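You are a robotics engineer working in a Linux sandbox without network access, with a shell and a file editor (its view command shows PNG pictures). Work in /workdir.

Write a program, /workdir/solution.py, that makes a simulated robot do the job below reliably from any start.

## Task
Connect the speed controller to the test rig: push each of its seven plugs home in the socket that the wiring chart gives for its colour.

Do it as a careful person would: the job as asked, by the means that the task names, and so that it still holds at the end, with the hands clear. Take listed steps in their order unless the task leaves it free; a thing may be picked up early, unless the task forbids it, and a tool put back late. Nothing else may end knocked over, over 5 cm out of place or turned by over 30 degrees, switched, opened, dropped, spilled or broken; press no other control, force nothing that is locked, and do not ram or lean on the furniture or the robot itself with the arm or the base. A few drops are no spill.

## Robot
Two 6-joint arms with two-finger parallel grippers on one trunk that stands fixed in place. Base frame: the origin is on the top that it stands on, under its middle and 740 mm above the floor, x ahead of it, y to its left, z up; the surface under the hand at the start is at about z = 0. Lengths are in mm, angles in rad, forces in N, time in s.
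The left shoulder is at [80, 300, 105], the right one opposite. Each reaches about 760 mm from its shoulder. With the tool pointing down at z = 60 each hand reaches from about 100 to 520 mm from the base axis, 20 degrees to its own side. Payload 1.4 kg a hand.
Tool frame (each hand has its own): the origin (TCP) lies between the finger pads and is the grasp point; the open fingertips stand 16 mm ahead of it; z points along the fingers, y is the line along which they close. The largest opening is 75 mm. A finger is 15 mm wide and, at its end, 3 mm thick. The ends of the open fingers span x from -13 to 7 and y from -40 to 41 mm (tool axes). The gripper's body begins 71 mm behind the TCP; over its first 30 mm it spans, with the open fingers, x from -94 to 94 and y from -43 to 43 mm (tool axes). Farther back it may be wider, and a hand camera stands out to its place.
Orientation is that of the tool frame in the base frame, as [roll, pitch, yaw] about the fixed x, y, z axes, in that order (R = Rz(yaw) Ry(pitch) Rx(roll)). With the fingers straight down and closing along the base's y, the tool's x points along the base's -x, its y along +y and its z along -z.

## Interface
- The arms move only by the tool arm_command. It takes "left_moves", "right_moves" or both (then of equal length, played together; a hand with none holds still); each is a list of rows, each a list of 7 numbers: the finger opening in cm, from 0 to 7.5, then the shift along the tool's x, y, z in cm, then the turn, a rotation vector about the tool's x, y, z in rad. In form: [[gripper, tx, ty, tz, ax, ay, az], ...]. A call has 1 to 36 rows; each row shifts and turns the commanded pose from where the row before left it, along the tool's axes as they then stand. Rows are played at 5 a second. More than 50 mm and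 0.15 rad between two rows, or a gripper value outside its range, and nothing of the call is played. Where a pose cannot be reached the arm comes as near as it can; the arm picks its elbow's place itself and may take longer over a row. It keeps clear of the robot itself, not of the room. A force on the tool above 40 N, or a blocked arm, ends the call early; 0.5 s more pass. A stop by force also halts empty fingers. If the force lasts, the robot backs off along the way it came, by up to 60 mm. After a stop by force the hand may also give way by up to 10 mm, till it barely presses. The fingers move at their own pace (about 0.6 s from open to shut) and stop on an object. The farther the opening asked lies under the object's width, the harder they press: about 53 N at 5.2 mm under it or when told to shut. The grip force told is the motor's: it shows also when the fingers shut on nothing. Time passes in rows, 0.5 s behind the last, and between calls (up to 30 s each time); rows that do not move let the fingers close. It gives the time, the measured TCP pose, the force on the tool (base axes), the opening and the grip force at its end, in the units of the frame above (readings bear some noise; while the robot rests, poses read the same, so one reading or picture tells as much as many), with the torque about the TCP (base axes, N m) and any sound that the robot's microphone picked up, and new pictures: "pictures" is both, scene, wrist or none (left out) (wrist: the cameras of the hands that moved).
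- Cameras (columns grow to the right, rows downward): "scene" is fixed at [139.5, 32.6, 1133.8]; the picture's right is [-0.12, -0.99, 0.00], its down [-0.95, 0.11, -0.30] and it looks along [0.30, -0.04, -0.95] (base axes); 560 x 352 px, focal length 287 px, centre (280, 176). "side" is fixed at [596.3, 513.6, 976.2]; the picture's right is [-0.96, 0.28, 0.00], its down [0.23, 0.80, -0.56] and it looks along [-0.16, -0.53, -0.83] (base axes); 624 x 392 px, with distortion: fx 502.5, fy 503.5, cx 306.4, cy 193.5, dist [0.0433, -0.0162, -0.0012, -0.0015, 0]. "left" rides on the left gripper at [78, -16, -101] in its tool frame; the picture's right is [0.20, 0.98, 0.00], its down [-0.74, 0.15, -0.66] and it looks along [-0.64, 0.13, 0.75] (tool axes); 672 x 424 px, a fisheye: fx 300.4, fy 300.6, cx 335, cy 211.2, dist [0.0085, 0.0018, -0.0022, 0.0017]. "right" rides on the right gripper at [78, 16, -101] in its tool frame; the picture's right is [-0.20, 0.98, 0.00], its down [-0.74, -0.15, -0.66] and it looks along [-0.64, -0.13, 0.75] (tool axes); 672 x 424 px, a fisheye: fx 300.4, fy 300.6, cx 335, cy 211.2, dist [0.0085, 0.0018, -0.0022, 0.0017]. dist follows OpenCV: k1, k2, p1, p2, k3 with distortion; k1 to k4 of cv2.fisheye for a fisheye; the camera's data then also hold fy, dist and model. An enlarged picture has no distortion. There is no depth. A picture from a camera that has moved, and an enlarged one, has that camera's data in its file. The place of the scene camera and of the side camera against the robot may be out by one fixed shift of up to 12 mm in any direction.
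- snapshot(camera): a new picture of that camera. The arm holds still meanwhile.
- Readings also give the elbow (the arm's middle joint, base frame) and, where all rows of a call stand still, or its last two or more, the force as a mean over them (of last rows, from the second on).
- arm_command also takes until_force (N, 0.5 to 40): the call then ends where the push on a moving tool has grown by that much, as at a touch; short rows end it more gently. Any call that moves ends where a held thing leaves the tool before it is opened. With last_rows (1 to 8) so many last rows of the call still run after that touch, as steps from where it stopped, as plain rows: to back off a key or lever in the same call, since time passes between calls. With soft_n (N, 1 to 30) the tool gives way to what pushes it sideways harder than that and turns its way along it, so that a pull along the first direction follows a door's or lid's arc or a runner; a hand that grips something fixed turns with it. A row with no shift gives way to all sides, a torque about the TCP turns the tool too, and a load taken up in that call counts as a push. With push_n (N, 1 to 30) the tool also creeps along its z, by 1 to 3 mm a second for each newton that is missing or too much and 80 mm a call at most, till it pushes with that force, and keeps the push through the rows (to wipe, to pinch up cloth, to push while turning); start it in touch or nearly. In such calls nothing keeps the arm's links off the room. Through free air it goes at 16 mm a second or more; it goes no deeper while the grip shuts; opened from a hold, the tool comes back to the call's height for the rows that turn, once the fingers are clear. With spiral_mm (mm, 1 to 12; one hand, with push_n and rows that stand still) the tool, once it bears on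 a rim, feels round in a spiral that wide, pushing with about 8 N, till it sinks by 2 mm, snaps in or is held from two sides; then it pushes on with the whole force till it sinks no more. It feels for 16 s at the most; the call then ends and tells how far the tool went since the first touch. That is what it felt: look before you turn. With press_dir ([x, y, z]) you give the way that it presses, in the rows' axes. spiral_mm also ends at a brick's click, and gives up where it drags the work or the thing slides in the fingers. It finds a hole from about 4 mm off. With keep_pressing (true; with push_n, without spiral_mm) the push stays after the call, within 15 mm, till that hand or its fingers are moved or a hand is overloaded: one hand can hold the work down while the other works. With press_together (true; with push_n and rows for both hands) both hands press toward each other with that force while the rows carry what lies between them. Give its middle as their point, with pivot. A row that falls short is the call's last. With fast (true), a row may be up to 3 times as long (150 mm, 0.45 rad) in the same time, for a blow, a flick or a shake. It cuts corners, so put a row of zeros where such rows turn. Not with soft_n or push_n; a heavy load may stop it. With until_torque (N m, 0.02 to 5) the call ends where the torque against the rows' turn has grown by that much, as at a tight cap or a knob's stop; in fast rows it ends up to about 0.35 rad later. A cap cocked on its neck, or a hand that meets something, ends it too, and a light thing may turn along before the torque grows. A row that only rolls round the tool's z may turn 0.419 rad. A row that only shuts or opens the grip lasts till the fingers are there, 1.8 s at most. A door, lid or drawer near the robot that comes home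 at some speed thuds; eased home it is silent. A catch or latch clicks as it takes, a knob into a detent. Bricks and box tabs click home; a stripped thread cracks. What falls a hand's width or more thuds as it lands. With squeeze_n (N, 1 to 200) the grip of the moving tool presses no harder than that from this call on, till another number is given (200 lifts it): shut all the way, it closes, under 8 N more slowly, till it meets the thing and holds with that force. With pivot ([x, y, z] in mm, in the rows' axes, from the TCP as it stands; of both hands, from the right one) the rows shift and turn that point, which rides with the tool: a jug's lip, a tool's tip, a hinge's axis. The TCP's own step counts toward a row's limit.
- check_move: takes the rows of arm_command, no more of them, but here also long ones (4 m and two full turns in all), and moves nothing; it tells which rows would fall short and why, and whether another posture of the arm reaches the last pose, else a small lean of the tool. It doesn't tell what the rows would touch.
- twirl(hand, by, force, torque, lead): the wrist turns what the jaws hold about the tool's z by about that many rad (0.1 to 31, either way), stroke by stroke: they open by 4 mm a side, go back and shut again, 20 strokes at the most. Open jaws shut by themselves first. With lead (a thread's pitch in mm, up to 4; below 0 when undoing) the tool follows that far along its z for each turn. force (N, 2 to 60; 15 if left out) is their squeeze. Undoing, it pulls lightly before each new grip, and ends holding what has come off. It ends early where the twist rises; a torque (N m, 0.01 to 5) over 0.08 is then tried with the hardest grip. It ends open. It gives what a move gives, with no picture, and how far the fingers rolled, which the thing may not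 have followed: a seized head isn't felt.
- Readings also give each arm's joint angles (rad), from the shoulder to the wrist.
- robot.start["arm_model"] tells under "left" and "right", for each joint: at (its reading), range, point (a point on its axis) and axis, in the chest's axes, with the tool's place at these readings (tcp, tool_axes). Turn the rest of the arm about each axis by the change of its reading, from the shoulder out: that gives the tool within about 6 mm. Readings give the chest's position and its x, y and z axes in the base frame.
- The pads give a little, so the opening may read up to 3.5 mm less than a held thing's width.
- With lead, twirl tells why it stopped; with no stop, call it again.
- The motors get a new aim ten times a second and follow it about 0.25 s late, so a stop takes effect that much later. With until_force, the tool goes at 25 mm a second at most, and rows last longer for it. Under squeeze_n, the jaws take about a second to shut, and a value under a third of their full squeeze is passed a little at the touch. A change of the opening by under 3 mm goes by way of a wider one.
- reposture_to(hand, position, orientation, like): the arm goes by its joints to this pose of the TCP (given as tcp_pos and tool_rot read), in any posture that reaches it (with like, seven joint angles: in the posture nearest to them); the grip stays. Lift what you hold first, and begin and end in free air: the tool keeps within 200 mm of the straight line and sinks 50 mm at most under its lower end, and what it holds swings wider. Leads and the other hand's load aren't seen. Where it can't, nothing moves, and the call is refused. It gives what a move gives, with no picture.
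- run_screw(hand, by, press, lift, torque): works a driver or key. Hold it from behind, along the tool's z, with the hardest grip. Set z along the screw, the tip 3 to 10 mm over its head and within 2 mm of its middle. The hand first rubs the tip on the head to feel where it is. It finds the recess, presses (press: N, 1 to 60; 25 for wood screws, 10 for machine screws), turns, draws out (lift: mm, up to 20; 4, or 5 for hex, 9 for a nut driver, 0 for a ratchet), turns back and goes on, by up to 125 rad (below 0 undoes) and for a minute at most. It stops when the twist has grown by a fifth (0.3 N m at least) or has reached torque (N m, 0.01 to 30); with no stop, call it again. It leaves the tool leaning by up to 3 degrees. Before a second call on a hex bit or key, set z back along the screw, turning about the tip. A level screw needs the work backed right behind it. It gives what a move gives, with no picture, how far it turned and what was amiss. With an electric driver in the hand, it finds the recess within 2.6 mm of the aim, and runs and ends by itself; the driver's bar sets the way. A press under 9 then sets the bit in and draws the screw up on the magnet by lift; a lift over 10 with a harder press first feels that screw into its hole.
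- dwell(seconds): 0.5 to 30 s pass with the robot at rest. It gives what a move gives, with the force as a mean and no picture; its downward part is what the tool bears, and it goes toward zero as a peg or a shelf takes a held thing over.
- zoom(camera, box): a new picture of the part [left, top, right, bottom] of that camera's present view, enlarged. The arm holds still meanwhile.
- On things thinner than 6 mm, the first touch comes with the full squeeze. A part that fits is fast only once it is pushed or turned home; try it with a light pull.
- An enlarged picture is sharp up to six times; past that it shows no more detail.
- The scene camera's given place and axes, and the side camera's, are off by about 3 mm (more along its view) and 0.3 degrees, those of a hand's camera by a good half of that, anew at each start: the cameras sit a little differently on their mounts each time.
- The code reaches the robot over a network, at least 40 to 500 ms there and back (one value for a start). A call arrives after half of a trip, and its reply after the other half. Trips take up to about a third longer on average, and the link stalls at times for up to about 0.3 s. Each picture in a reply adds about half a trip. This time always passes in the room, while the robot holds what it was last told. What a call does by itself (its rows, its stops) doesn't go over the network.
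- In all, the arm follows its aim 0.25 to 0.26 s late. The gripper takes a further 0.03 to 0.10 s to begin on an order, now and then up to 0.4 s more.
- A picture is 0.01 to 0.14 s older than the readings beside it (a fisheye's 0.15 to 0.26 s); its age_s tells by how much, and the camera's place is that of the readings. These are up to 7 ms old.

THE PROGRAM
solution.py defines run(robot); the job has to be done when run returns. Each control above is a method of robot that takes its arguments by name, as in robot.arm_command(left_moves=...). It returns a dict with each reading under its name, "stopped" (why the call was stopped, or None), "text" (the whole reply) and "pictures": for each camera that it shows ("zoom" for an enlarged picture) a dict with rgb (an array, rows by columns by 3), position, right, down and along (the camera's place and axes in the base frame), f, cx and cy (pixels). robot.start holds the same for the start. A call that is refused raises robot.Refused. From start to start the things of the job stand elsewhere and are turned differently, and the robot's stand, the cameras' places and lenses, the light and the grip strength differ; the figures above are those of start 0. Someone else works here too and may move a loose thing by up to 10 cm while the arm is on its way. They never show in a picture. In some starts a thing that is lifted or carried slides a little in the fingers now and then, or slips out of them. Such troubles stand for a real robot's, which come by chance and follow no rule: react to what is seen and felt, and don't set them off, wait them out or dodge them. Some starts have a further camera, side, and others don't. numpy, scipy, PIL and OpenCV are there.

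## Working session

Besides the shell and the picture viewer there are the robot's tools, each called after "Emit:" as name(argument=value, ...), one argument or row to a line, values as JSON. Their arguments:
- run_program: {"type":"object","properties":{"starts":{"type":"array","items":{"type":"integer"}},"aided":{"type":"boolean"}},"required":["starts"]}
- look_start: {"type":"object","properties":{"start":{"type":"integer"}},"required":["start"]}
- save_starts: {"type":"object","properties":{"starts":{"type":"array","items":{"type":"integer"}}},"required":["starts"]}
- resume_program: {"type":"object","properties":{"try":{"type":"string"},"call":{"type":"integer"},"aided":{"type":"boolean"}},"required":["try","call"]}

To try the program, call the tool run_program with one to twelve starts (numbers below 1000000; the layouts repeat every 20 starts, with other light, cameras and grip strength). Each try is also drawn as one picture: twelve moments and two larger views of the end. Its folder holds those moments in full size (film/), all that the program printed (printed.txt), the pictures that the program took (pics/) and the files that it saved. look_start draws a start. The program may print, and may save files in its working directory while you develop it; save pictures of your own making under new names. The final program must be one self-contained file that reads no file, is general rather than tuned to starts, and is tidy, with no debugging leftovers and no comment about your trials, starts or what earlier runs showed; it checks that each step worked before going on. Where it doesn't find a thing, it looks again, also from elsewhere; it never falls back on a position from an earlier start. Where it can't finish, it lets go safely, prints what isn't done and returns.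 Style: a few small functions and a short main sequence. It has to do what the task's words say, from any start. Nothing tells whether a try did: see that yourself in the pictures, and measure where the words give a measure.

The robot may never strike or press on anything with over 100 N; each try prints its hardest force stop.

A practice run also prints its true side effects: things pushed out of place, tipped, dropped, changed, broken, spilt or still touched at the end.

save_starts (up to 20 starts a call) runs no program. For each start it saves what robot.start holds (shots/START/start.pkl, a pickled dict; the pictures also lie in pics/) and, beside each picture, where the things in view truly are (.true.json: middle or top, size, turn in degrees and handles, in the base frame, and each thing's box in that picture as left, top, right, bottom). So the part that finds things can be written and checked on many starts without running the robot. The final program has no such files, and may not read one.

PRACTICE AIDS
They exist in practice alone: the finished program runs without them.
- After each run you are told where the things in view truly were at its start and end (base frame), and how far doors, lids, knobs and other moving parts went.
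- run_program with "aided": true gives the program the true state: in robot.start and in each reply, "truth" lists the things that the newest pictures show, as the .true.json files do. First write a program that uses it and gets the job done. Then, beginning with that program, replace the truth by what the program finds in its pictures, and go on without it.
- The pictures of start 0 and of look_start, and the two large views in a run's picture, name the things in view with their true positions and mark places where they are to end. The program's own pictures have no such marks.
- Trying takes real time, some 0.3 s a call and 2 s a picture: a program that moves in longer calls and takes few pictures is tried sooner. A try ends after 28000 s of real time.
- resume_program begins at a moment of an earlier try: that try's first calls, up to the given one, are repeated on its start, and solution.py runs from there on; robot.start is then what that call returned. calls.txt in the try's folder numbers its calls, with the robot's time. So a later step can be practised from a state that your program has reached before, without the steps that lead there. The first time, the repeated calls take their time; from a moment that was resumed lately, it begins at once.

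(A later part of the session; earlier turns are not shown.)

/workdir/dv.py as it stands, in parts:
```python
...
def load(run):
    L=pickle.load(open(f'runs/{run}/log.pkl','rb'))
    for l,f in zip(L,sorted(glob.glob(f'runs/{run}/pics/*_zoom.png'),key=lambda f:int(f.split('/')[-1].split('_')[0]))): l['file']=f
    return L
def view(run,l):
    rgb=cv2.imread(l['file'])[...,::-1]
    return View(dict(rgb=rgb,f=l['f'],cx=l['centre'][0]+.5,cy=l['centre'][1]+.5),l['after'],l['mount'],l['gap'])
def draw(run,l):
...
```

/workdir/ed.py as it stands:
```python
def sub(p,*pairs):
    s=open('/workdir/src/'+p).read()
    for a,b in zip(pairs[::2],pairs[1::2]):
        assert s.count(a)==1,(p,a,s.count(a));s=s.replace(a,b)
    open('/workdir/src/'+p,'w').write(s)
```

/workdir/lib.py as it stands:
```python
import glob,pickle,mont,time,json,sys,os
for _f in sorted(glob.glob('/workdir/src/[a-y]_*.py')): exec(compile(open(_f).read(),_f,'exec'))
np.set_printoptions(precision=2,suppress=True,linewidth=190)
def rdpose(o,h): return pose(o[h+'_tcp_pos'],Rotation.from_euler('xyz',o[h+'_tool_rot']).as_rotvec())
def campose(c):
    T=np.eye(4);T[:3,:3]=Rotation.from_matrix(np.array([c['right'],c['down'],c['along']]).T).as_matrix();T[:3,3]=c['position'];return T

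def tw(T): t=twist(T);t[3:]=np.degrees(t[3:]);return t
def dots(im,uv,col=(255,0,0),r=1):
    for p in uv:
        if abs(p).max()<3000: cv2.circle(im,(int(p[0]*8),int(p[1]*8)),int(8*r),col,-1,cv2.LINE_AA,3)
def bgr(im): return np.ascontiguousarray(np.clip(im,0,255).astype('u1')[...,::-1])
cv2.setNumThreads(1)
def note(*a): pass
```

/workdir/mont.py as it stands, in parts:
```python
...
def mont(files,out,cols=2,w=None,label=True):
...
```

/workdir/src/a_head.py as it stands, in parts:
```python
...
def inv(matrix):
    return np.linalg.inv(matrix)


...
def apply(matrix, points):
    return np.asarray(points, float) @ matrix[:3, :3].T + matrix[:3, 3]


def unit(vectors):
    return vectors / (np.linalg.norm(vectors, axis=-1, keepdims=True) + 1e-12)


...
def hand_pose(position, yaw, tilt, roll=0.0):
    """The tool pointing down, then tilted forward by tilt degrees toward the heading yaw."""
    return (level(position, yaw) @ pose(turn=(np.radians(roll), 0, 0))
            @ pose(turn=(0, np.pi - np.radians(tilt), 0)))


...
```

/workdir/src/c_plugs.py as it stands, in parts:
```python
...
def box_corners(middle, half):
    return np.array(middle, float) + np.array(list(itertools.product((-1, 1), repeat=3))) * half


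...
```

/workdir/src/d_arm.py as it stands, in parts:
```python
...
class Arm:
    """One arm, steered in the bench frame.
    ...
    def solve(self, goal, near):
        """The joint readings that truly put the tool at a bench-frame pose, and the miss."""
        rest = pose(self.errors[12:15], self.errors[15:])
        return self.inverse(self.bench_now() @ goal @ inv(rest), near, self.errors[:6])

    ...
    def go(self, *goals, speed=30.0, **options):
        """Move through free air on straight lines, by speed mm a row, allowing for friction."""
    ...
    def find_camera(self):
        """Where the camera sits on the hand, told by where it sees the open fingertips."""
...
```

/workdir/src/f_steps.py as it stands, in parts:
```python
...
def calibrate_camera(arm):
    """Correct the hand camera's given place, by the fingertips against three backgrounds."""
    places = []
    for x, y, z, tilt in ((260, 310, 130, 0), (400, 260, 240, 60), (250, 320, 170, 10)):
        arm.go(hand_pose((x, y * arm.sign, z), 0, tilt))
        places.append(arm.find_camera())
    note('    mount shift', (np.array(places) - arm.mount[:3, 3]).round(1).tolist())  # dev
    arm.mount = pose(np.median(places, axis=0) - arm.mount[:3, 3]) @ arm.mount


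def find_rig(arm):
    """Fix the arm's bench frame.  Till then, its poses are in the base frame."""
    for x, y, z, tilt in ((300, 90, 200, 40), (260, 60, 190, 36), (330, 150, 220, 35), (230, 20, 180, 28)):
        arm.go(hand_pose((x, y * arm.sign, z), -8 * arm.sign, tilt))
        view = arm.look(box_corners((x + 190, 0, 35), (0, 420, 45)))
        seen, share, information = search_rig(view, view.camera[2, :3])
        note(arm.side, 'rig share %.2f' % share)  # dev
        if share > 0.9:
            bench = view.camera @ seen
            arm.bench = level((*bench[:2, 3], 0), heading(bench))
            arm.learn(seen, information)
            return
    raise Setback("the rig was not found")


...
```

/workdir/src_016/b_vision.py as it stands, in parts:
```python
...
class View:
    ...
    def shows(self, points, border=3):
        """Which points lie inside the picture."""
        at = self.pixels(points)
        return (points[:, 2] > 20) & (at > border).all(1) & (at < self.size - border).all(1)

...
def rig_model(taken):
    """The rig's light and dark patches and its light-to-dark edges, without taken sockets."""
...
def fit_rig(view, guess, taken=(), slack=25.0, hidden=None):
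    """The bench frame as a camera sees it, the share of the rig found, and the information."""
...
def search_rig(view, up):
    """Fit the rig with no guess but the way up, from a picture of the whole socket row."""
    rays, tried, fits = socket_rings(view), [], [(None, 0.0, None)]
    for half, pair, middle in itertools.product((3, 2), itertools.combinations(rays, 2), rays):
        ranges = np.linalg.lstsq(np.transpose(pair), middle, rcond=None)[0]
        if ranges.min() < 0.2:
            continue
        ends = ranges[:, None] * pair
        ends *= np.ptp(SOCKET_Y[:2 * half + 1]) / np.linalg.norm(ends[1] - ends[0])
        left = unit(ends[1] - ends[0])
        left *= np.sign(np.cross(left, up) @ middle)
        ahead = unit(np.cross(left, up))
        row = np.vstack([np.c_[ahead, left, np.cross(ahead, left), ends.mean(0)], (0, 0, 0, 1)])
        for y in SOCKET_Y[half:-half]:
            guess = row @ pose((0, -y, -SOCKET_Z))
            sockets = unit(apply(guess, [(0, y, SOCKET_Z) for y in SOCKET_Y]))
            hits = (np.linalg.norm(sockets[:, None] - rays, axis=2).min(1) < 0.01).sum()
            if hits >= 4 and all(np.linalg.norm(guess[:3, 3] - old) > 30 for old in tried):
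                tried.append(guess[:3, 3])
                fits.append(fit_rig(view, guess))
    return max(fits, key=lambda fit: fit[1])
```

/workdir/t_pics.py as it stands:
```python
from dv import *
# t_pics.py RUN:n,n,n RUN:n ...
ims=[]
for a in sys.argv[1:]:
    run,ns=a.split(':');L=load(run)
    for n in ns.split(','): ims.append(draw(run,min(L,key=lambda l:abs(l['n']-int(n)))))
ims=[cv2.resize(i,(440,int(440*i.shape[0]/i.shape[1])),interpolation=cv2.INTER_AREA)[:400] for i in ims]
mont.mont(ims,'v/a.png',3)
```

Emit:
run_program(
  starts=[25,65,29,3],
)

```text
start 25: the program ran to its end; ended at 547 s after 292 calls; force stops 0; side effects: none; picture: runs/018_start25/film.png
truly, at the start (base frame, mm): green loom lead middle [225.0, -83.0, 4.0]; green loom plug middle [257.0, 11.0, 8.0], turned -4.0 degrees; purple loom lead middle [212.0, -151.0, 4.0]; purple loom plug middle [297.0, -123.0, 8.0], turned 4.0 degrees; yellow loom lead middle [192.0, -160.0, 4.0]; yellow loom plug middle [325.0, -227.0, 8.0], turned -91.0 degrees; orange loom lead middle [161.0, -190.0, 4.0]; orange loom plug middle [296.0, -265.0, 8.0], turned -89.0 degrees; blue loom lead middle [209.0, 153.0, 4.0]; blue loom plug middle [247.0, 85.0, 8.0], turned 175.0 degrees; red loom lead middle [210.0, 197.0, 4.0]; red loom plug middle [293.0, 151.0, 8.0], turned 174.0 degrees; white loom lead middle [186.0, 231.0, 4.0]; white loom plug middle [332.0, 326.0, 8.0], turned -91.0 degrees; scrap tray middle [235.0, 480.0, 13.0], turned -93.0 degrees; motor leaflet middle [489.0, 700.0, 133.0], turned -90.0 degrees
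truly, at the end (base frame, mm): green loom lead middle [257.0, -82.0, 14.0]; green loom plug middle [383.0, -55.0, 38.0], turned -91.0 degrees; purple loom lead middle [234.0, -158.0, 12.0]; purple loom plug middle [383.0, -205.0, 38.0], turned -89.0 degrees; yellow loom lead middle [230.0, -123.0, 12.0]; yellow loom plug middle [383.0, -130.0, 38.0], turned -90.0 degrees; orange loom lead middle [247.0, -15.0, 12.0]; orange loom plug middle [383.0, 95.0, 38.0], turned -89.0 degrees; blue loom lead middle [247.0, 159.0, 15.0]; blue loom plug middle [383.0, 170.0, 38.0], turned -90.0 degrees; red loom lead middle [251.0, 110.0, 10.0]; red loom plug middle [383.0, 20.0, 38.0], turned -91.0 degrees; white loom lead middle [214.0, 204.0, 10.0]; white loom plug middle [383.0, 245.0, 38.0], turned -90.0 degrees; scrap tray middle [235.0, 480.0, 13.0], turned -93.0 degrees; brass thumb nut middle [185.0, 662.0, 110.0], turned -90.0 degrees
All seven plugs are home.
elbow room 75 gb(r)brp(y)pyow cpu 67 s, robot 546 s, calls 292, pictures 78

start 65: the program ran to its end; ended at 2064 s after 1088 calls; force stops 0; side effects: none; picture: runs/018_start65/film.png
truly, at the start (base frame, mm): green loom lead middle [225.0, -83.0, 4.0]; green loom plug middle [257.0, 11.0, 8.0], turned -4.0 degrees; purple loom lead middle [212.0, -151.0, 4.0]; purple loom plug middle [297.0, -123.0, 8.0], turned 4.0 degrees; yellow loom lead middle [192.0, -160.0, 4.0]; yellow loom plug middle [325.0, -227.0, 8.0], turned -91.0 degrees; orange loom lead middle [161.0, -190.0, 4.0]; orange loom plug middle [296.0, -265.0, 8.0], turned -89.0 degrees; blue loom lead middle [209.0, 153.0, 4.0]; blue loom plug middle [247.0, 85.0, 8.0], turned 175.0 degrees; red loom lead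 middle [210.0, 197.0, 4.0]; red loom plug middle [293.0, 151.0, 8.0], turned 174.0 degrees; white loom lead middle [186.0, 231.0, 4.0]; white loom plug middle [332.0, 326.0, 8.0], turned -91.0 degrees; scrap tray middle [235.0, 480.0, 13.0], turned -93.0 degrees; motor leaflet middle [489.0, 700.0, 133.0], turned -90.0 degrees
truly, at the end (base frame, mm): green loom lead middle [229.0, -84.0, 5.0]; green loom plug middle [303.0, -14.0, 8.0], turned -58.0 degrees; purple loom lead middle [242.0, -126.0, 8.0]; purple loom plug middle [379.0, -130.0, 37.0], turned -90.0 degrees; yellow loom lead middle [245.0, -94.0, 11.0]; yellow loom plug middle [383.0, -55.0, 38.0], turned -90.0 degrees; orange loom lead middle [250.0, -16.0, 12.0]; orange loom plug middle [383.0, 95.0, 38.0], turned -89.0 degrees; blue loom lead middle [247.0, 159.0, 16.0]; blue loom plug middle [383.0, 170.0, 38.0], turned -90.0 degrees; red loom lead middle [271.0, 90.0, 10.0]; red loom plug middle [383.0, 20.0, 38.0], turned -90.0 degrees; white loom lead middle [245.0, -17.0, 12.0]; white loom plug middle [323.0, -187.0, 8.0], turned -121.0 degrees; scrap tray middle [235.0, 480.0, 13.0], turned -93.0 degrees; brass thumb nut middle [185.0, 662.0, 110.0], turned -90.0 degrees
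green plug: the hand cannot get at it
green plug: the hand cannot get at it
green plug: the hand cannot get at it
white plug: the right arm was stopped: stopped in row 2 (right hand): the arm was blocked; the commanded pose is now the measured one
white plug: the right arm was stopped: stopped in row 2 (right hand): the arm was blocked; the commanded pose is now the measured one
white plug: the right arm was stopped: stopped in row 2 (right hand): the arm was blocked; the commanded pose is now the measured one
green plug: the right arm was stopped: stopped in row 6 (right hand): the force on the tool changed by as much as was asked; the commanded pose now lies on the row's line, as far along as the tool got
green plug: the right arm was stopped: stopped in row 7 (right hand): the force on the tool changed by as much as was asked; the commanded pose now lies on the row's line, as far along as the tool got
green plug: it does not sit well in the fingers
white plug: the right arm was stopped: stopped in row 2 (right hand): the arm was blocked; the commanded pose is now the measured one
white plug: the right arm was stopped: stopped in row 2 (right hand): the arm was blocked; the commanded pose is now the measured one
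white plug: the right arm was stopped: stopped in row 2 (right hand): the arm was blocked; the commanded pose is now the measured one
green plug: the left arm was stopped: stopped in row 2 (left hand): the arm was blocked; the commanded pose is now the measured one
white plug: the right arm was stopped: stopped in row 1 (right hand): the arm was blocked; the commanded pose is now the measured one
white plug: the right arm was stopped: stopped in row 2 (right hand): the arm was blocked; the commanded pose is now the measured one
white plug: the right arm was stopped: stopped in row 2 (right hand): the arm was blocked; the commanded pose is now the measured one
white plug: the right arm was stopped: stopped in row 2 (right hand): the arm was blocked; the commanded pose is now the measured one
white plug: the right arm was stopped: stopped in row 2 (right hand): the arm was blocked; the commanded pose is now the measured one
Not connected: white
elbow room 72 ggggb(r)bp(y)pryooowwwwgggwwwgrwwwww cpu 505 s, robot 2064 s, calls 1088, pictures 330

start 29: the program ran to its end; ended at 679 s after 345 calls; force stops 0; side effects: none; picture: runs/018_start29/film.png
truly, at the start (base frame, mm): green loom lead middle [283.0, -93.0, 4.0]; green loom plug middle [329.0, -11.0, 8.0], turned 4.0 degrees; purple loom lead middle [273.0, -140.0, 4.0]; purple loom plug middle [362.0, -94.0, 8.0], turned 5.0 degrees; yellow loom lead middle [245.0, -148.0, 5.0]; yellow loom plug middle [381.0, -179.0, 8.0], turned -92.0 degrees; orange loom lead middle [198.0, -194.0, 4.0]; orange loom plug middle [321.0, -288.0, 8.0], turned -94.0 degrees; blue loom lead middle [244.0, 154.0, 4.0]; blue loom plug middle [278.0, 87.0, 8.0], turned -173.0 degrees; red loom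 lead middle [283.0, 183.0, 4.0]; red loom plug middle [406.0, 135.0, 8.0], turned -175.0 degrees; white loom lead middle [226.0, 232.0, 4.0]; white loom plug middle [367.0, 319.0, 8.0], turned -96.0 degrees; scrap tray middle [285.0, 480.0, 13.0], turned -93.0 degrees; brass thumb nut middle [235.0, 662.0, 110.0], turned -90.0 degrees
truly, at the end (base frame, mm): green loom lead middle [309.0, -83.0, 14.0]; green loom plug middle [433.0, -55.0, 38.0], turned -90.0 degrees; purple loom lead middle [280.0, -156.0, 11.0]; purple loom plug middle [433.0, -205.0, 38.0], turned -89.0 degrees; yellow loom lead middle [283.0, -125.0, 16.0]; yellow loom plug middle [433.0, -130.0, 38.0], turned -90.0 degrees; orange loom lead middle [296.0, -15.0, 13.0]; orange loom plug middle [433.0, 95.0, 38.0], turned -89.0 degrees; blue loom lead middle [297.0, 159.0, 15.0]; blue loom plug middle [433.0, 170.0, 38.0], turned -90.0 degrees; red loom lead middle [297.0, 107.0, 10.0]; red loom plug middle [433.0, 20.0, 38.0], turned -90.0 degrees; white loom lead middle [264.0, 205.0, 11.0]; white loom plug middle [433.0, 245.0, 38.0], turned -90.0 degrees; scrap tray middle [285.0, 480.0, 13.0], turned -93.0 degrees; brass thumb nut middle [235.0, 662.0, 110.0], turned -90.0 degrees
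All seven plugs are home.
elbow room 75 b(r)bbp(y)pgrywo cpu 83 s, robot 679 s, calls 345, pictures 91

start 3: the program ran to its end; ended at 876 s after 512 calls; force stops 0; side effects: none; picture: runs/018_start3/film.png
truly, at the start (base frame, mm): green loom lead middle [327.0, -95.0, 4.0]; green loom plug middle [369.0, -14.0, 8.0], turned 3.0 degrees; purple loom lead middle [317.0, -140.0, 4.0]; purple loom plug middle [402.0, -91.0, 8.0], turned 1.0 degrees; yellow loom lead middle [281.0, -161.0, 4.0]; yellow loom plug middle [407.0, -218.0, 8.0], turned -84.0 degrees; orange loom lead middle [269.0, -196.0, 4.0]; orange loom plug middle [404.0, -299.0, 8.0], turned -93.0 degrees; blue loom lead middle [313.0, 136.0, 4.0]; blue loom plug middle [346.0, 48.0, 8.0], turned -172.0 degrees; red loom lead middle [313.0, 183.0, 4.0]; red loom plug middle [405.0, 115.0, 8.0], turned -174.0 degrees; white loom lead middle [278.0, 231.0, 4.0]; white loom plug middle [421.0, 322.0, 8.0], turned -88.0 degrees; scrap tray middle [335.0, 480.0, 13.0], turned -93.0 degrees; brass thumb nut middle [285.0, 662.0, 110.0], turned -90.0 degrees
truly, at the end (base frame, mm): green loom lead middle [360.0, -83.0, 14.0]; green loom plug middle [483.0, -55.0, 38.0], turned -90.0 degrees; purple loom lead middle [330.0, -156.0, 11.0]; purple loom plug middle [483.0, -205.0, 38.0], turned -89.0 degrees; yellow loom lead middle [332.0, -124.0, 14.0]; yellow loom plug middle [483.0, -130.0, 38.0], turned -90.0 degrees; orange loom lead middle [349.0, -15.0, 12.0]; orange loom plug middle [483.0, 95.0, 38.0], turned -90.0 degrees; blue loom lead middle [346.0, 158.0, 15.0]; blue loom plug middle [483.0, 170.0, 38.0], turned -90.0 degrees; red loom lead middle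 [352.0, 110.0, 10.0]; red loom plug middle [483.0, 20.0, 38.0], turned -91.0 degrees; white loom lead middle [314.0, 205.0, 11.0]; white loom plug middle [483.0, 245.0, 38.0], turned -91.0 degrees; scrap tray middle [335.0, 480.0, 13.0], turned -93.0 degrees; brass thumb nut middle [285.0, 662.0, 110.0], turned -90.0 degrees
purple plug: it does not sit well in the fingers
purple plug: it does not sit well in the fingers
All seven plugs are home.
elbow room 101 b(r)brp(y)pgpppywoo cpu 110 s, robot 876 s, calls 512, pictures 137
```

```bash
cd /workdir && head -42 runs/018_start65/notes.txt | cut -c1-170; head -8 runs/016_start65/notes.txt | cut -c1-170; python t_pics.py 018_start65:15,17,30 016_start65:15,17; grep -h "rig share" runs/01[2-8]_*/notes.txt | sort | uniq -c
```

```text
    mount shift [[-0.3, 2.6, 2.6], [-0.5, 2.6, 3.0], [7.7, -2.6, -7.7]]
    mount shift [[-7.9, -4.4, 8.8], [0.2, -0.3, 0.9], [0.2, -0.2, 0.7]]
right rig share 0.99
left rig share 0.99
    rig [20] 0.68 [-0.2 -0.5  0.8 -0.  -0.2  0.2]
    rig [20] 0.68 [-0.3 -0.6  0.7 -0.  -0.2  0.2]
    rig [21] 0.99 [ 0.6 -1.4 -0.1  0.2  0.   0.2]
    rig [22] 0.99 [ 0.3 -0.4 -0.6 -0.1 -0.  -0. ]
    rig [27] 0.67 [-1.2  1.5  1.4 -0.2  0.1 -0.1]
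    rig [27] 0.67 [-1.2  1.8  1.7 -0.1  0.1 -0. ]
    rig [28] 1.00 [-0.9  0.8  1.  -0.2  0.1 -0. ]
    rig [29] 0.97 [-0.5 -0.4  0.6 -0.1  0.1 -0. ]
chart ['red', 'orange', 'yellow', 'green', 'blue', 'purple'] [0 5 2 0 6 0] [[88.0, 93.0, 88.0, 89.0, 90.0, 81.0], [90.0, 94.0, 96.0, 92.0, 94.0, 91.0]]
    rig [34] 0.79 [-0.5 -0.2  0.1  0.  -0.   0. ]
    rig [35] 0.98 [-0.4  0.4  0.3  0.1  0.1  0. ]
    rig [36] 1.00 [-0.1  0.4 -0.2  0.1  0.   0. ]
chart ['red', 'orange', 'yellow', 'green', 'blue', 'purple'] [4 5 2 3 6 1] [[74.0, 75.0, 75.0, 76.0, 77.0, 75.0], [82.0, 93.0, 93.0, 84.0, 96.0, 91.0]]
    rig [41] 1.00 [-1.5  0.2  0.6  0.1 -0.4  0.3]
    see [41] blue 0.88 [-141.4  145.9    8.1   -0.1  -94.3]
    see [41] green 0.87 [-132.5   59.3    7.8    0.    86.7]
    see [41] white 0.7 [-63.7 382.4   7.9  -0.1  -0.7]
    see [41] red 0.86 [-95.3 212.5   8.1  -0.  -95.5]
    rig [44] 1.00 [-5.4 -6.7  0.7  1.4 -0.7 -0.2]
    see [44] purple 0.89 [ -91.7 -148.9    7.9    0.    94.7]
    see [44] yellow 0.82 [ -70.5 -247.2    8.1    0.1   -0.1]
    see [44] orange 0.86 [ -99.6 -285.8    8.1    0.1    1.6]
== green subject green right blockers []
    rig [46] 1.00 [-0.6 -0.9  0.   0.4 -0.  -0. ]
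    see [46] purple 0.9 [ -91.5 -149.4    7.9    0.1   94.4]
    see [46] blue 0.83 [-141.6   71.7    7.8   -0.1  -94.7]
    see [46] yellow 0.82 [ -70.6 -247.4    8.1   -0.    -0.2]
    see [46] green 0.82 [-132.9  -14.6    7.8   -0.1   86.6]
    see [46] red 0.87 [-95.5 137.9   8.   -0.1 -95.9]
    rig [48] 0.95 [ 1.1 -0.1  0.2  0.1  0.4 -0.2]
    plug [48] 0.69 [ 2.   0.6 -0.2  0.   0.2 -0.6] opening 36
    closed 20.3 [ 0.  -0.5  0.1  0.  -0.3 -0. ]
    carried [-0.3  0.8  0.3] gap 20.3
    in hand [52] 0.69/0.87 [ 0.  -0.3  0.9  0.3] gap 20.3
    rig [53] 0.95 [0.4 0.3 0.9 0.1 0.  0. ]
    in hand [55] 0.72/0.87 [-0.6 -0.2  1.1  0.4] gap 20.3
    rig [56] 0.95 [ 0.9  1.1 -0.5 -0.1 -0.  -0.1]
    tip [-14.3  -0.2  -0.1] 1
    mount shift [[-0.3, 2.6, 2.6], [-0.6, 2.9, 3.7], [7.2, -2.3, -7.1]]
    mount shift [[-8.1, -4.6, 9.2], [0.2, -0.3, 0.9], [-1.0, -0.4, 0.6]]
right rig share 0.99
left rig share 0.99
    rig [20] 0.99 [-0.2 -0.4 -0.   0.1 -0.1  0.1]
    rig [21] 1.00 [ 0.  -0.1 -0.4 -0.   0.  -0.1]
    rig [22] 1.00 [-0.6 -0.7 -0.8  0.1  0.4 -0.1]
chart ['red', 'orange', 'yellow', 'green', 'blue', 'purple'] [3 4 1 2 5 0] [[70.0, 66.0, 59.0, 63.0, 55.0, 72.0], [87.0, 92.0, 94.0, 82.0, 96.0, 86.0]]
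     11 left rig share 0.99
     49 left rig share 1.00
      2 right rig share 0.00
      2 right rig share 0.15
      1 right rig share 0.16
      1 right rig share 0.17
      1 right rig share 0.18
      1 right rig share 0.19
      1 right rig share 0.21
      1 right rig share 0.25
      5 right rig share 0.99
     53 right rig share 1.00
```

View /workdir/v/a.png

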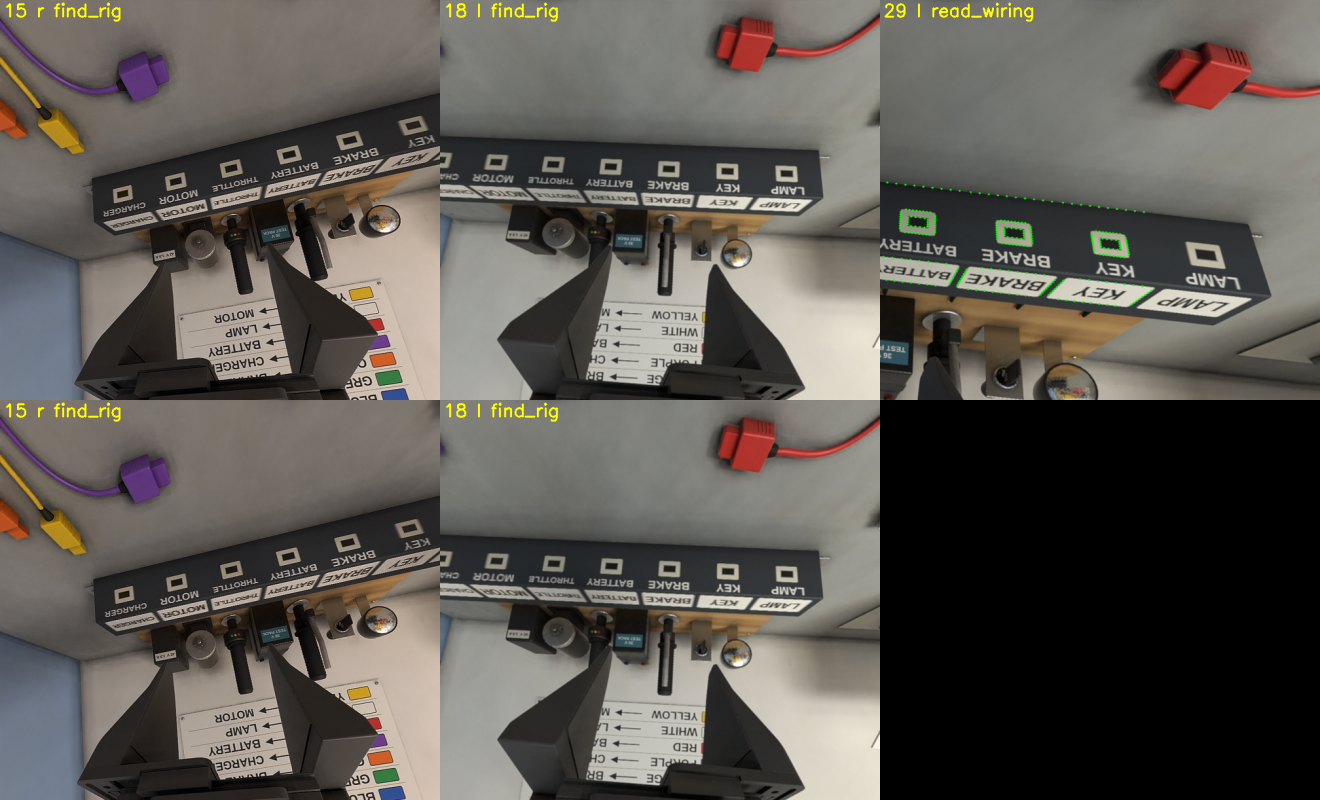

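```bash
cd /workdir && python - <<'EOF'
from ed import sub
sub('b_vision.py','''    """Fit the rig with no guess but the way up, from a picture of the whole socket row."""
''','''    """Fit the rig with no guess but the way up.

    What lies outside the picture counts as not found: a part of the row also fits one socket off.
    """
''','''                fits.append(fit_rig(view, guess))
''','''                seen, share, information = fit_rig(view, guess)
                fits.append((seen, share * view.shows(apply(seen, rig_model(())[1][0])).mean(), information))
''')
sub('f_steps.py','if share > 0.9:','if share > 0.95:')
EOF
cat > t_find.py <<'EOF'
from dv import *
from multiprocessing import Pool
def one(run):
    out=[]
    for l in load(run):
        if l['fn'][-1]=='find_rig':
            l['after']=l['camera'];v=view(run,l);s,sh,_=search_rig(v,v.camera[2,:3])
            out.append('%s%.2f'%(l['side'][0],sh)+('' if s is None else str((v.camera@s)[:2,3].round().astype(int))))
    return run+' '+' '.join(out)
runs=sorted(os.path.basename(r) for a in sys.argv[1:] for r in glob.glob('runs/'+a+'*'))
for r in Pool(2).map(one,runs,1): print(r)
EOF
python t_find.py 014 016_start5[49] 016_start6 018
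python - <<'EOF'
from lib import *
class R: start=pickle.load(open('shots/0/start.pkl','rb'))
pts=rig_model(())[1][0]
for face,y0 in ((490,20),(490,70),(490,-30),(440,20),(390,20),(390,70),(390,-30)):
  o=[]
  for h in ('left','right'):
    a=Arm(R,h)
    for x,y,z,t in ((300,90,200,40),(260,60,190,36),(210,30,190,32),(330,150,220,35),(230,20,180,28),(250,0,220,40)):
        T=hand_pose((x,y*a.sign,z),-8*a.sign,t);C=inv(T@a.mount)
        def px(P):
            r=unit(apply(C,P));return 300*np.arccos(r[:,2:])*unit(r[:,:2])
        rays=unit(apply(C,box_corners((x+190,0,35),(0,420,45))));at=300*np.minimum(np.arccos(rays[:,2:]),.85)*unit(rays[:,:2])
        lo,hi=at.min(0)-10,at.max(0)+10;p=px(pts+(face,y0,0))
        o.append('%4d/%-3d'%(min((p-lo).min(0)[0],(hi-p).min(0)[0]),min((p-lo).min(0)[1],(hi-p).min(0)[1]))+('' if a.solve(T,a.zero)[1]<1 else '!'))
    o.append('|')
  print(face,y0,' '.join(o))
EOF
```

```text
014_start40 r1.00[486  41] l1.00[490  48]
014_start41 r1.00[494  34] l1.00[489  15]
014_start42 r0.99[496  90] l1.00[492  61]
014_start43 r1.00[485   9] l1.00[489   9]
014_start44 r1.00[485  41] l1.00[493  47]
014_start45 r0.87[390  19] l0.93[389   0]
014_start46 r1.00[499 -40] l0.99[489 -18]
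014_start47 r0.99[491  85] l1.00[492  51]
014_start48 r1.00[484  71] l1.00[489  82]
014_start49 r0.97[442  24] l1.00[441  23]
014_start50 r1.00[497  15] l1.00[486  27]
014_start51 r1.00[494  17] l1.00[492  11]
016_start54 r1.00[495  52] l1.00[501  43]
016_start59 r1.00[484  -4] l0.99[497 -19]
016_start62 r0.99[496  89] l1.00[492  60]
016_start65 r0.86[387  21] l0.92[389   0]
016_start66 r1.00[496 -41] l0.99[490 -16]
016_start69 r0.98[443  24] l1.00[440  24]
018_start25 r0.87[388  21] l0.94[390   1]
018_start29 r0.98[442  23] l1.00[442  24]
018_start3 r1.00[485   9] l1.00[491   9]
018_start65 r0.84[386  21] l0.92[389   0]
490 20   39/-18   67/8     96/3      8/-36   95/2     73/13  |   23/-17   49/9     78/6     -4/-35   76/5     77/14  |
490 70   60/-18   72/8     84/0     29/-36   75/0     50/13  |    3/-17   29/9     56/10   -21/-35   54/8     54/14  |
490 -30   18/-18   44/8     73/6     -9/-36   70/5     71/13  |   45/-17   73/9    102/3     13/-35   94/2     68/14  |
440 20   20/-41   50/-10   82/13   -10/-64   80/13    55/-6  |    3/-40   32/-9    63/16   -23/-62   61/16    62/-5  |
390 20   -1/-72   30/-35   66/-1   -30/-98   62/-5    33/-30 |  -17/-70   12/-34   47/-1   -43/-97   43/-4    44/-29 |
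390 70   12/-72   30/-35   48/-1   -10/-98   36/-5     9/-30 |  -36/-70   -7/-34   24/-1   -58/-97   20/-4    19/-29 |
390 -30  -22/-72    7/-35   41/-1   -47/-98   37/-5    38/-30 |    4/-70   37/-34   68/-1   -25/-97   56/-4    28/-29 |
```

```bash
cd /workdir && python - <<'EOF'
from ed import sub
sub('f_steps.py','((300, 90, 200, 40), (260, 60, 190, 36), (330, 150, 220, 35), (230, 20, 180, 28))','((300, 90, 200, 40), (240, 40, 190, 33), (210, 20, 200, 33), (330, 60, 230, 36))')
EOF
python - <<'EOF'
import glob,numpy as np,ast
seen=set();n=0
for d in sorted(glob.glob('/workdir/runs/01[2-8]_*'))[::-1]:
    s=d.split('start')[1]
    if s in seen: continue
    seen.add(s)
    for k,l in enumerate([l for l in open(d+'/notes.txt') if 'mount shift' in l]):
        a=np.array(ast.literal_eval(l.split('shift')[1].strip()));m=np.median(a,0);e=np.linalg.norm(a-m,axis=1);n+=1
        if e.max()>2.5: print(d[14:],'lr'[k],a.tolist())
print(n)
EOF
```

```text
018_start65 l [[-0.3, 2.6, 2.6], [-0.5, 2.6, 3.0], [7.7, -2.6, -7.7]]
018_start65 r [[-7.9, -4.4, 8.8], [0.2, -0.3, 0.9], [0.2, -0.2, 0.7]]
018_start29 l [[2.2, 0.8, 1.0], [2.0, 0.5, 0.6], [11.9, -5.5, -11.1]]
018_start25 l [[-1.3, 2.3, -2.0], [-1.3, 2.3, -2.1], [6.6, -2.2, -10.6]]
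018_start25 r [[-7.6, -4.0, 9.4], [2.5, 0.9, 0.6], [0.9, 0.8, -0.0]]
017_start54 l [[0.7, -1.7, -2.4], [-0.6, -1.5, -1.6], [-3.5, -0.9, -0.9]]
016_start69 l [[2.1, -0.5, 0.6], [1.3, -0.6, 0.6], [10.9, -6.2, -9.8]]
016_start62 r [[2.4, -1.9, -0.8], [2.4, -2.0, -0.4], [-4.4, -1.3, 2.5]]
016_start59 l [[1.7, -1.1, 1.4], [1.8, -1.1, 1.4], [-1.1, -1.3, 0.0]]
016_start53 l [[12.3, 0.4, -9.2], [2.0, -2.1, 1.9], [1.9, -1.5, 3.0]]
015_start7 r [[-0.1, -2.2, 1.3], [-0.5, -2.7, 2.8], [-0.7, -2.6, -1.3]]
015_start6 l [[2.7, -2.4, -4.4], [2.2, -0.7, -0.0], [-1.1, -0.2, 0.2]]
015_start5 l [[-1.5, 0.7, 4.0], [-1.6, 0.7, 4.0], [5.2, -3.6, -4.1]]
015_start5 r [[-6.5, -3.7, 7.8], [2.8, 0.6, 0.2], [1.4, 0.4, -0.7]]
015_start2 r [[1.8, 0.4, 0.9], [1.6, 0.1, 1.7], [-4.9, 0.7, 3.3]]
015_start0 l [[-3.1, -0.7, 10.7], [0.0, 0.8, 0.5], [-3.6, 1.1, 0.3]]
014_start51 r [[-3.0, -1.0, 4.0], [-2.9, -1.1, 4.3], [-6.6, -1.8, 4.7]]
014_start50 l [[8.9, 1.8, -6.3], [-1.6, -0.9, 2.0], [-0.9, -0.9, 2.2]]
014_start48 l [[-3.3, -1.2, 3.4], [-4.5, -1.2, 3.2], [-7.3, 0.1, 5.4]]
014_start47 r [[2.8, -0.6, 1.5], [2.4, -1.1, 2.7], [1.9, -1.2, -2.1]]
014_start45 l [[-0.1, -1.5, 4.6], [0.1, -1.5, 4.5], [6.3, -5.7, -3.0]]
014_start45 r [[-7.5, -5.5, 8.9], [1.2, -1.3, 0.8], [-0.0, -1.4, 0.5]]
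014_start42 r [[-0.3, -0.1, 2.5], [-0.4, -0.2, 2.8], [-6.3, 0.2, 5.1]]
014_start40 l [[1.0, 2.6, 5.9], [0.7, 2.6, 4.2], [-4.1, 3.1, 4.3]]
013_start33 l [[1.5, 2.5, 1.8], [1.4, 2.3, 1.5], [2.2, -2.2, -9.3]]
013_start31 r [[0.8, -0.9, 3.5], [0.9, -1.1, 4.1], [-5.3, -2.4, 5.7]]
013_start28 l [[0.3, -2.9, 1.5], [0.4, -2.8, 1.8], [-4.9, -0.5, 5.5]]
013_start27 r [[-1.4, 0.8, 0.9], [-1.6, 0.8, 0.9], [-2.2, 0.4, -1.8]]
013_start22 r [[0.3, -2.1, 3.0], [0.1, -2.2, 3.0], [-6.9, -1.5, 6.6]]Traceback (most recent call last):
  File "<stdin>", line 8, in <module>
    node_or_string = parse(node_or_string.lstrip(" \t"), mode='eval')
    return compile(source, filename, mode, flags,
                   _feature_version=feature_version, optimize=optimize)
  File "<unknown>", line 1
    [[ 0.7 -0.3  1.5]
       ^^^^^^^^^^^^^
SyntaxError: invalid syntax. Perhaps you forgot a comma?
```

```bash
cd /workdir && python - <<'EOF'
from dv import *
ims=[]
for run,side in (('018_start65','left'),('018_start65','right'),('015_start6','left'),('015_start0','left')):
    for l in load(run):
        if l['fn'][-1]=='find_camera' and l['side']==side:
            i=draw(run,l);ims.append(cv2.resize(i,(420,int(420*i.shape[0]/i.shape[1])),interpolation=cv2.INTER_AREA))
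mont.mont(ims,'v/a.png',3)
EOF
```

```text
(no output)
```

View /workdir/v/a.png

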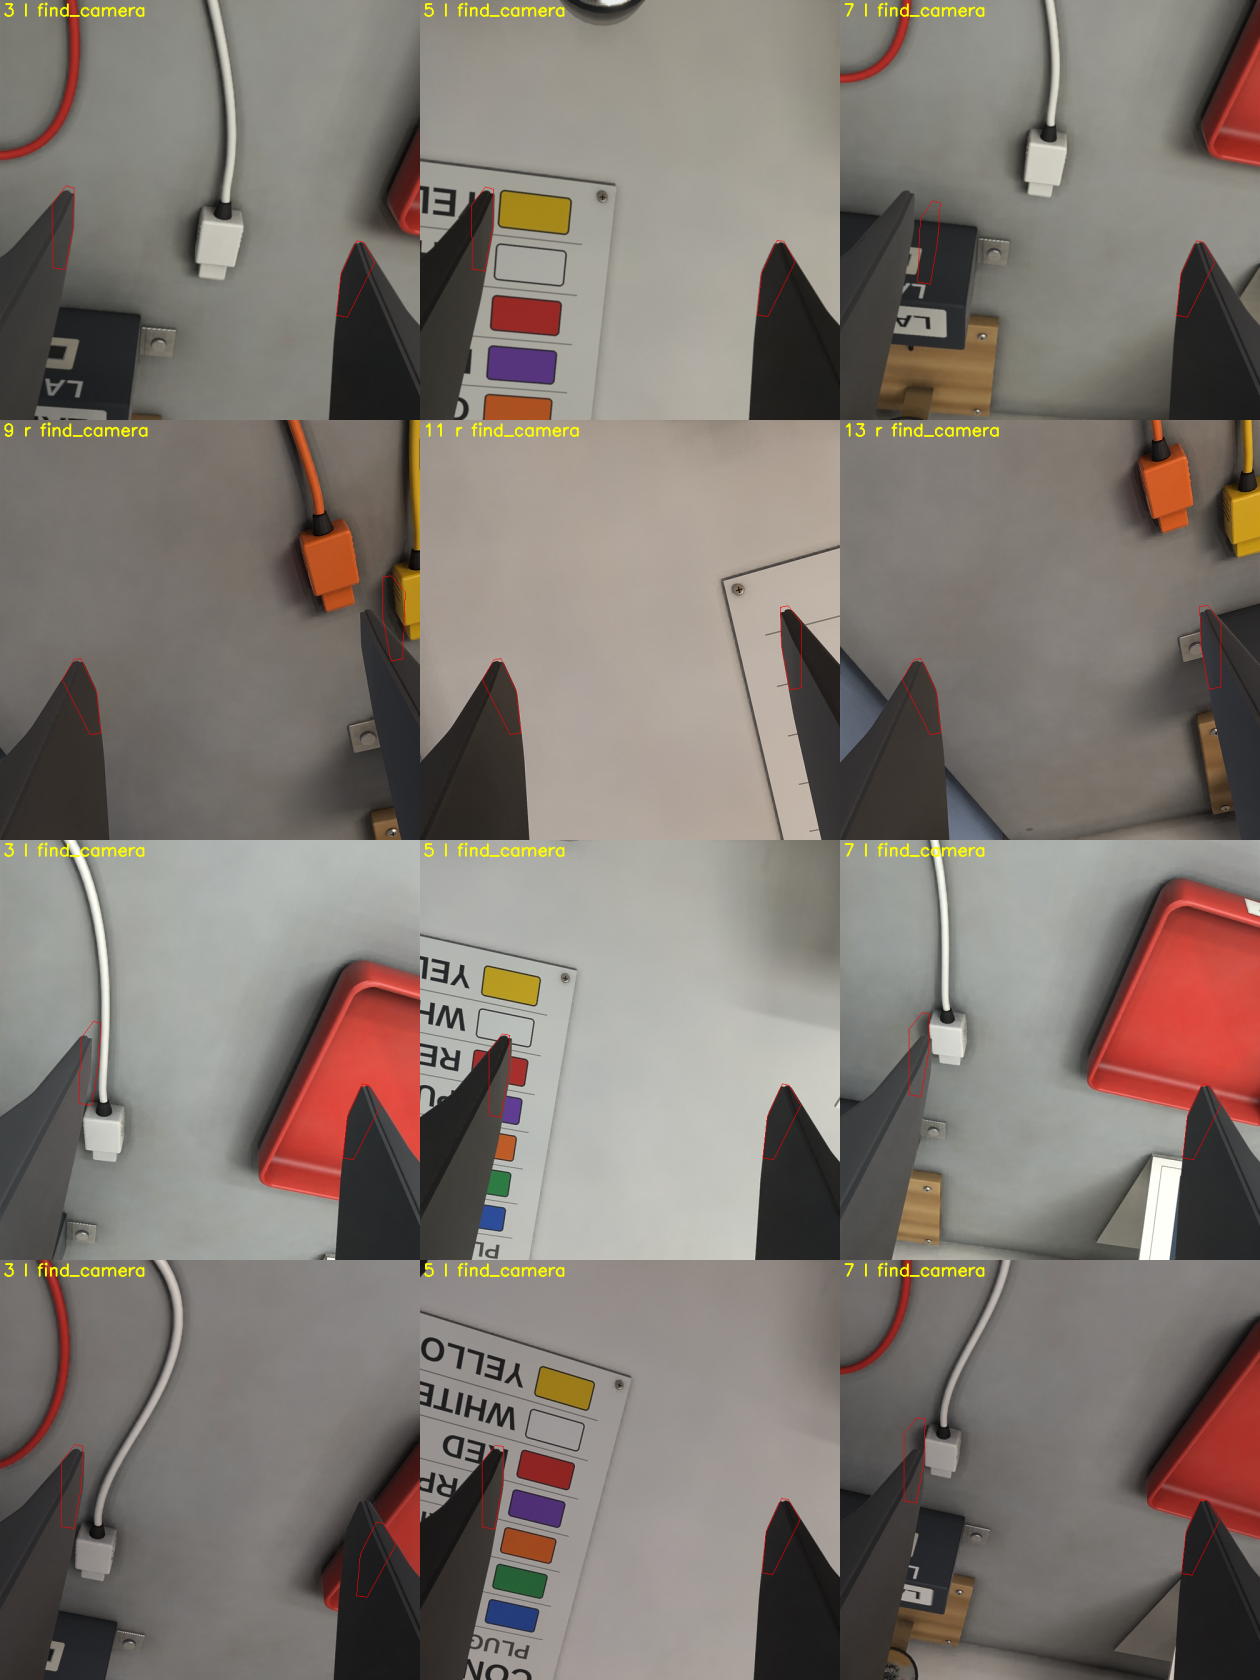

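```bash
cd /workdir && python - <<'EOF'
from ed import sub
sub('f_steps.py','''    """Correct the hand camera's given place, by the fingertips against three backgrounds."""
    places = []
    for x, y, z, tilt in ((260, 310, 130, 0), (400, 260, 240, 60), (250, 320, 170, 10)):
        arm.go(hand_pose((x, y * arm.sign, z), 0, tilt))
        places.append(arm.find_camera())
''','''    """Correct the hand camera's given place, by the fingertips against three parts of the light wall."""
    drawn_back, places = hand_pose((260, 315 * arm.sign, 150), 0, 5), []
    arm.go(drawn_back)
    for x, y, z in ((400, 260, 240), (390, 215, 285), (380, 290, 320)):
        arm.go(hand_pose((x, y * arm.sign, z), 0, 60))
        places.append(arm.find_camera())
    arm.go(drawn_back)
''')
EOF
for s in 25 29 3; do echo "--- $s"; awk '/==/{f=1} f' runs/018_start$s/notes.txt | grep "==\|!!\|check\|\*\[\|closed" | awk '{printf "%s; ", $0} END{print ""}' | sed 's/  */ /g; s/subject [a-z]* //g; s/blockers \[[^]]*\]//g; s/closed \([0-9.]*\) \[[^]]*\]/c\1/g; s/\*\[[0-9]*\] [0-9]*s heard: //g; s/==/\n==/g' | cut -c1-900; done
```

```text
--- 25

== green right ; c20.0; !! STICK green 1; check [56] green 0.60/0.89 [-6. -0.1 -0. ]; check [58] green 0.61/0.76 [-6.1 -0.1 0. ]; c20.1; snap; check [68] green 0.60/1.00 [-1. 0.8 0. ]; 
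== blue left ; c20.1; 
== blue left ; c20.0; snap; 
== red left ; c20.1; snap; 
== purple right ; c20.1; 
== purple right ; c20.3; !! STICK purple 1; check [174] purple 0.68/0.89 [-6.7 0.1 0. ]; check [176] purple 0.70/0.74 [-6.9 0.2 0. ]; c20.3; snap; check [189] purple 0.68/1.00 [-1. -0.4 -0. ]; 
== yellow right ; c20.5; snap; 
== orange right ; c20.1; !! STICK orange 1; check [239] orange 0.96/0.74 [-6.9 0.1 0. ]; check [241] orange 1.01/0.76 [-6.9 0.1 0. ]; c20.0; snap; check [252] orange 0.99/1.00 [-1.1 -0.2 -0. ]; 
== white left ; c20.1; snap; check [279] purple 0.70/1.00 [-0.8 -0.5 0. ]; check [281] yellow 0.98/1.00 [-0.3 -0.2 -0. ]; check [283] green 0.63/1.00 [-1. 0.9 0. ]; check [286] red 0.87/1.00 [-0.8 0.5 -0. ]; check [288] orange 0.99/1.00 [-1. -0.2 -0. ]; check [290] blue 0.83/0.96 [-0.2 0.2 0. ]; check [292] white 1.01/1.00 [-0.3 -0. -0. ]; 
--- 29

== blue left ; c20.6; 
== blue left ; c20.8; !! STICK blue 1; check [71] blue 0.20/0.26 None; check [73] blue 0.22/0.18 None; 
== blue left ; c20.0; snap; 
== purple right ; c20.1; 
== purple right ; c19.8; !! STICK purple 1; check [141] purple 0.68/0.89 [-6.6 0.9 0. ]; check [143] purple 0.70/0.71 [-6.7 1.2 0. ]; c20.0; snap; check [154] purple 0.65/1.00 [-1.1 -0.5 -0. ]; 
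== green right ; c19.9; !! STICK green 1; check [179] green 0.59/0.89 [-6. 0. -0.]; check [181] green 0.61/0.85 [-6.2 0.2 0. ]; c19.8; snap; check [193] green 0.60/1.00 [-0.7 -0. 0. ]; 
== red left ; c19.9; snap; 
== yellow right ; c20.2; snap; 
== white left ; c20.0; snap; 
== orange right ; c20.0; !! STICK orange 1; check [317] orange 0.98/0.74 [-6.5 0.2 0. ]; check [319] orange 0.98/0.76 [-6.4 0.2 0. ]; c20.0; snap; check [329] orange 0.98/1.00 [-0.6 -0. 0. ]; check [332] purple 0.68/1.00 [-0.8 -0.6 -0. ]; check [334] yellow 0.96/1.00 [-0.4 0.2 0. ]; check [336] green 0.60/1.00 [-0.6 -0.1 0. ]; check [339] red 0.85/0.96 [-0.9 0.2 -0. ]; check [341] orange 0.99/1.00 [-0.6 -0. -0. ]; check [343] blue 0.82/0.96 [-0. 0.6 0. ]; check [345] white 1.02/1.00 [-0.3 0.4 -0. ]; 
--- 3

== blue left ; c20.0; 
== blue left ; c20.2; snap; 
== red left ; c20.2; !! STICK red 1; check [96] red 0.92/0.74 [-6.5 3.8 -0. ]; check [98] red 0.93/0.68 [-7. 3.7 0. ]; c19.9; !! STICK red 2; snap; check [123] red 0.88/0.96 [-1. 0.7 -0. ]; 
== purple right ; c20.2; 
== purple right ; c20.2; !! STICK purple 1; check [161] purple 0.16/0.26 None; check [163] purple 0.20/0.24 None; 
== green right ; c20.1; !! STICK green 1; check [190] green 0.54/0.63 [-10.5 -4.7 0. ]; check [192] green 0.55/0.67 [-10.4 -5.1 -0. ]; c19.8; snap; check [203] green 0.60/1.00 [-2.1 0.5 -0. ]; check [205] green 0.63/0.97 [-2.1 0.1 -0. ]; c20.1; snap; check [243] green 0.62/1.00 [-0.5 -0. 0. ]; 
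== purple right ; c20.7; !! purple it does not sit well in the fingers; 
== purple right ; c20.1; !! purple it does not sit well in the fingers; 
== purple right ; c20.3; snap; 
== yellow right ; c20.1; snap; 
== white left ; c20.1; !! STICK white 1; check [368] white 1.03/0.89 [-7.5 2. -0. ]; check [370] white 1.05/0.76 [-7.6 2.2 -0. ]; c20.0; !! STICK white 2; snap; check [396] white 1.04/1.00 [-0.1 0.3 -0. ]; 
== orange right ; c19.8; 
== orange left ; c20.0; !! STICK orange 1; check [440] orange 0.99/0.86 [-5.7 -0.5 0. ]; check [442] orange 1.02/0.82 [-5.8 -0.4 0. ]; c20.1; !! STICK orange 2; snap; check [496] orange 1.01/1.00 [-0.3 0. 0. ]; check [499] purple 0.71/1.00 [-0.2 -0.2 -0. ]; check [501] yellow 0.99/1.00 [-0.5 0.2 -0. ]; check [503] green 0.62/1.00 [-0.4 -0. 0. ]; check [506] red 0.87/0.96 [-0.9 0.6 0. ]; check [508] orange 1.01/1.00 [-0.2 0.1 0. ]; check [510] blue 0.80/1.00 [-0. 0.1 0. ]; check [512] white 1.04/1.00 [-0.1 0.4 -0. ]; 
```

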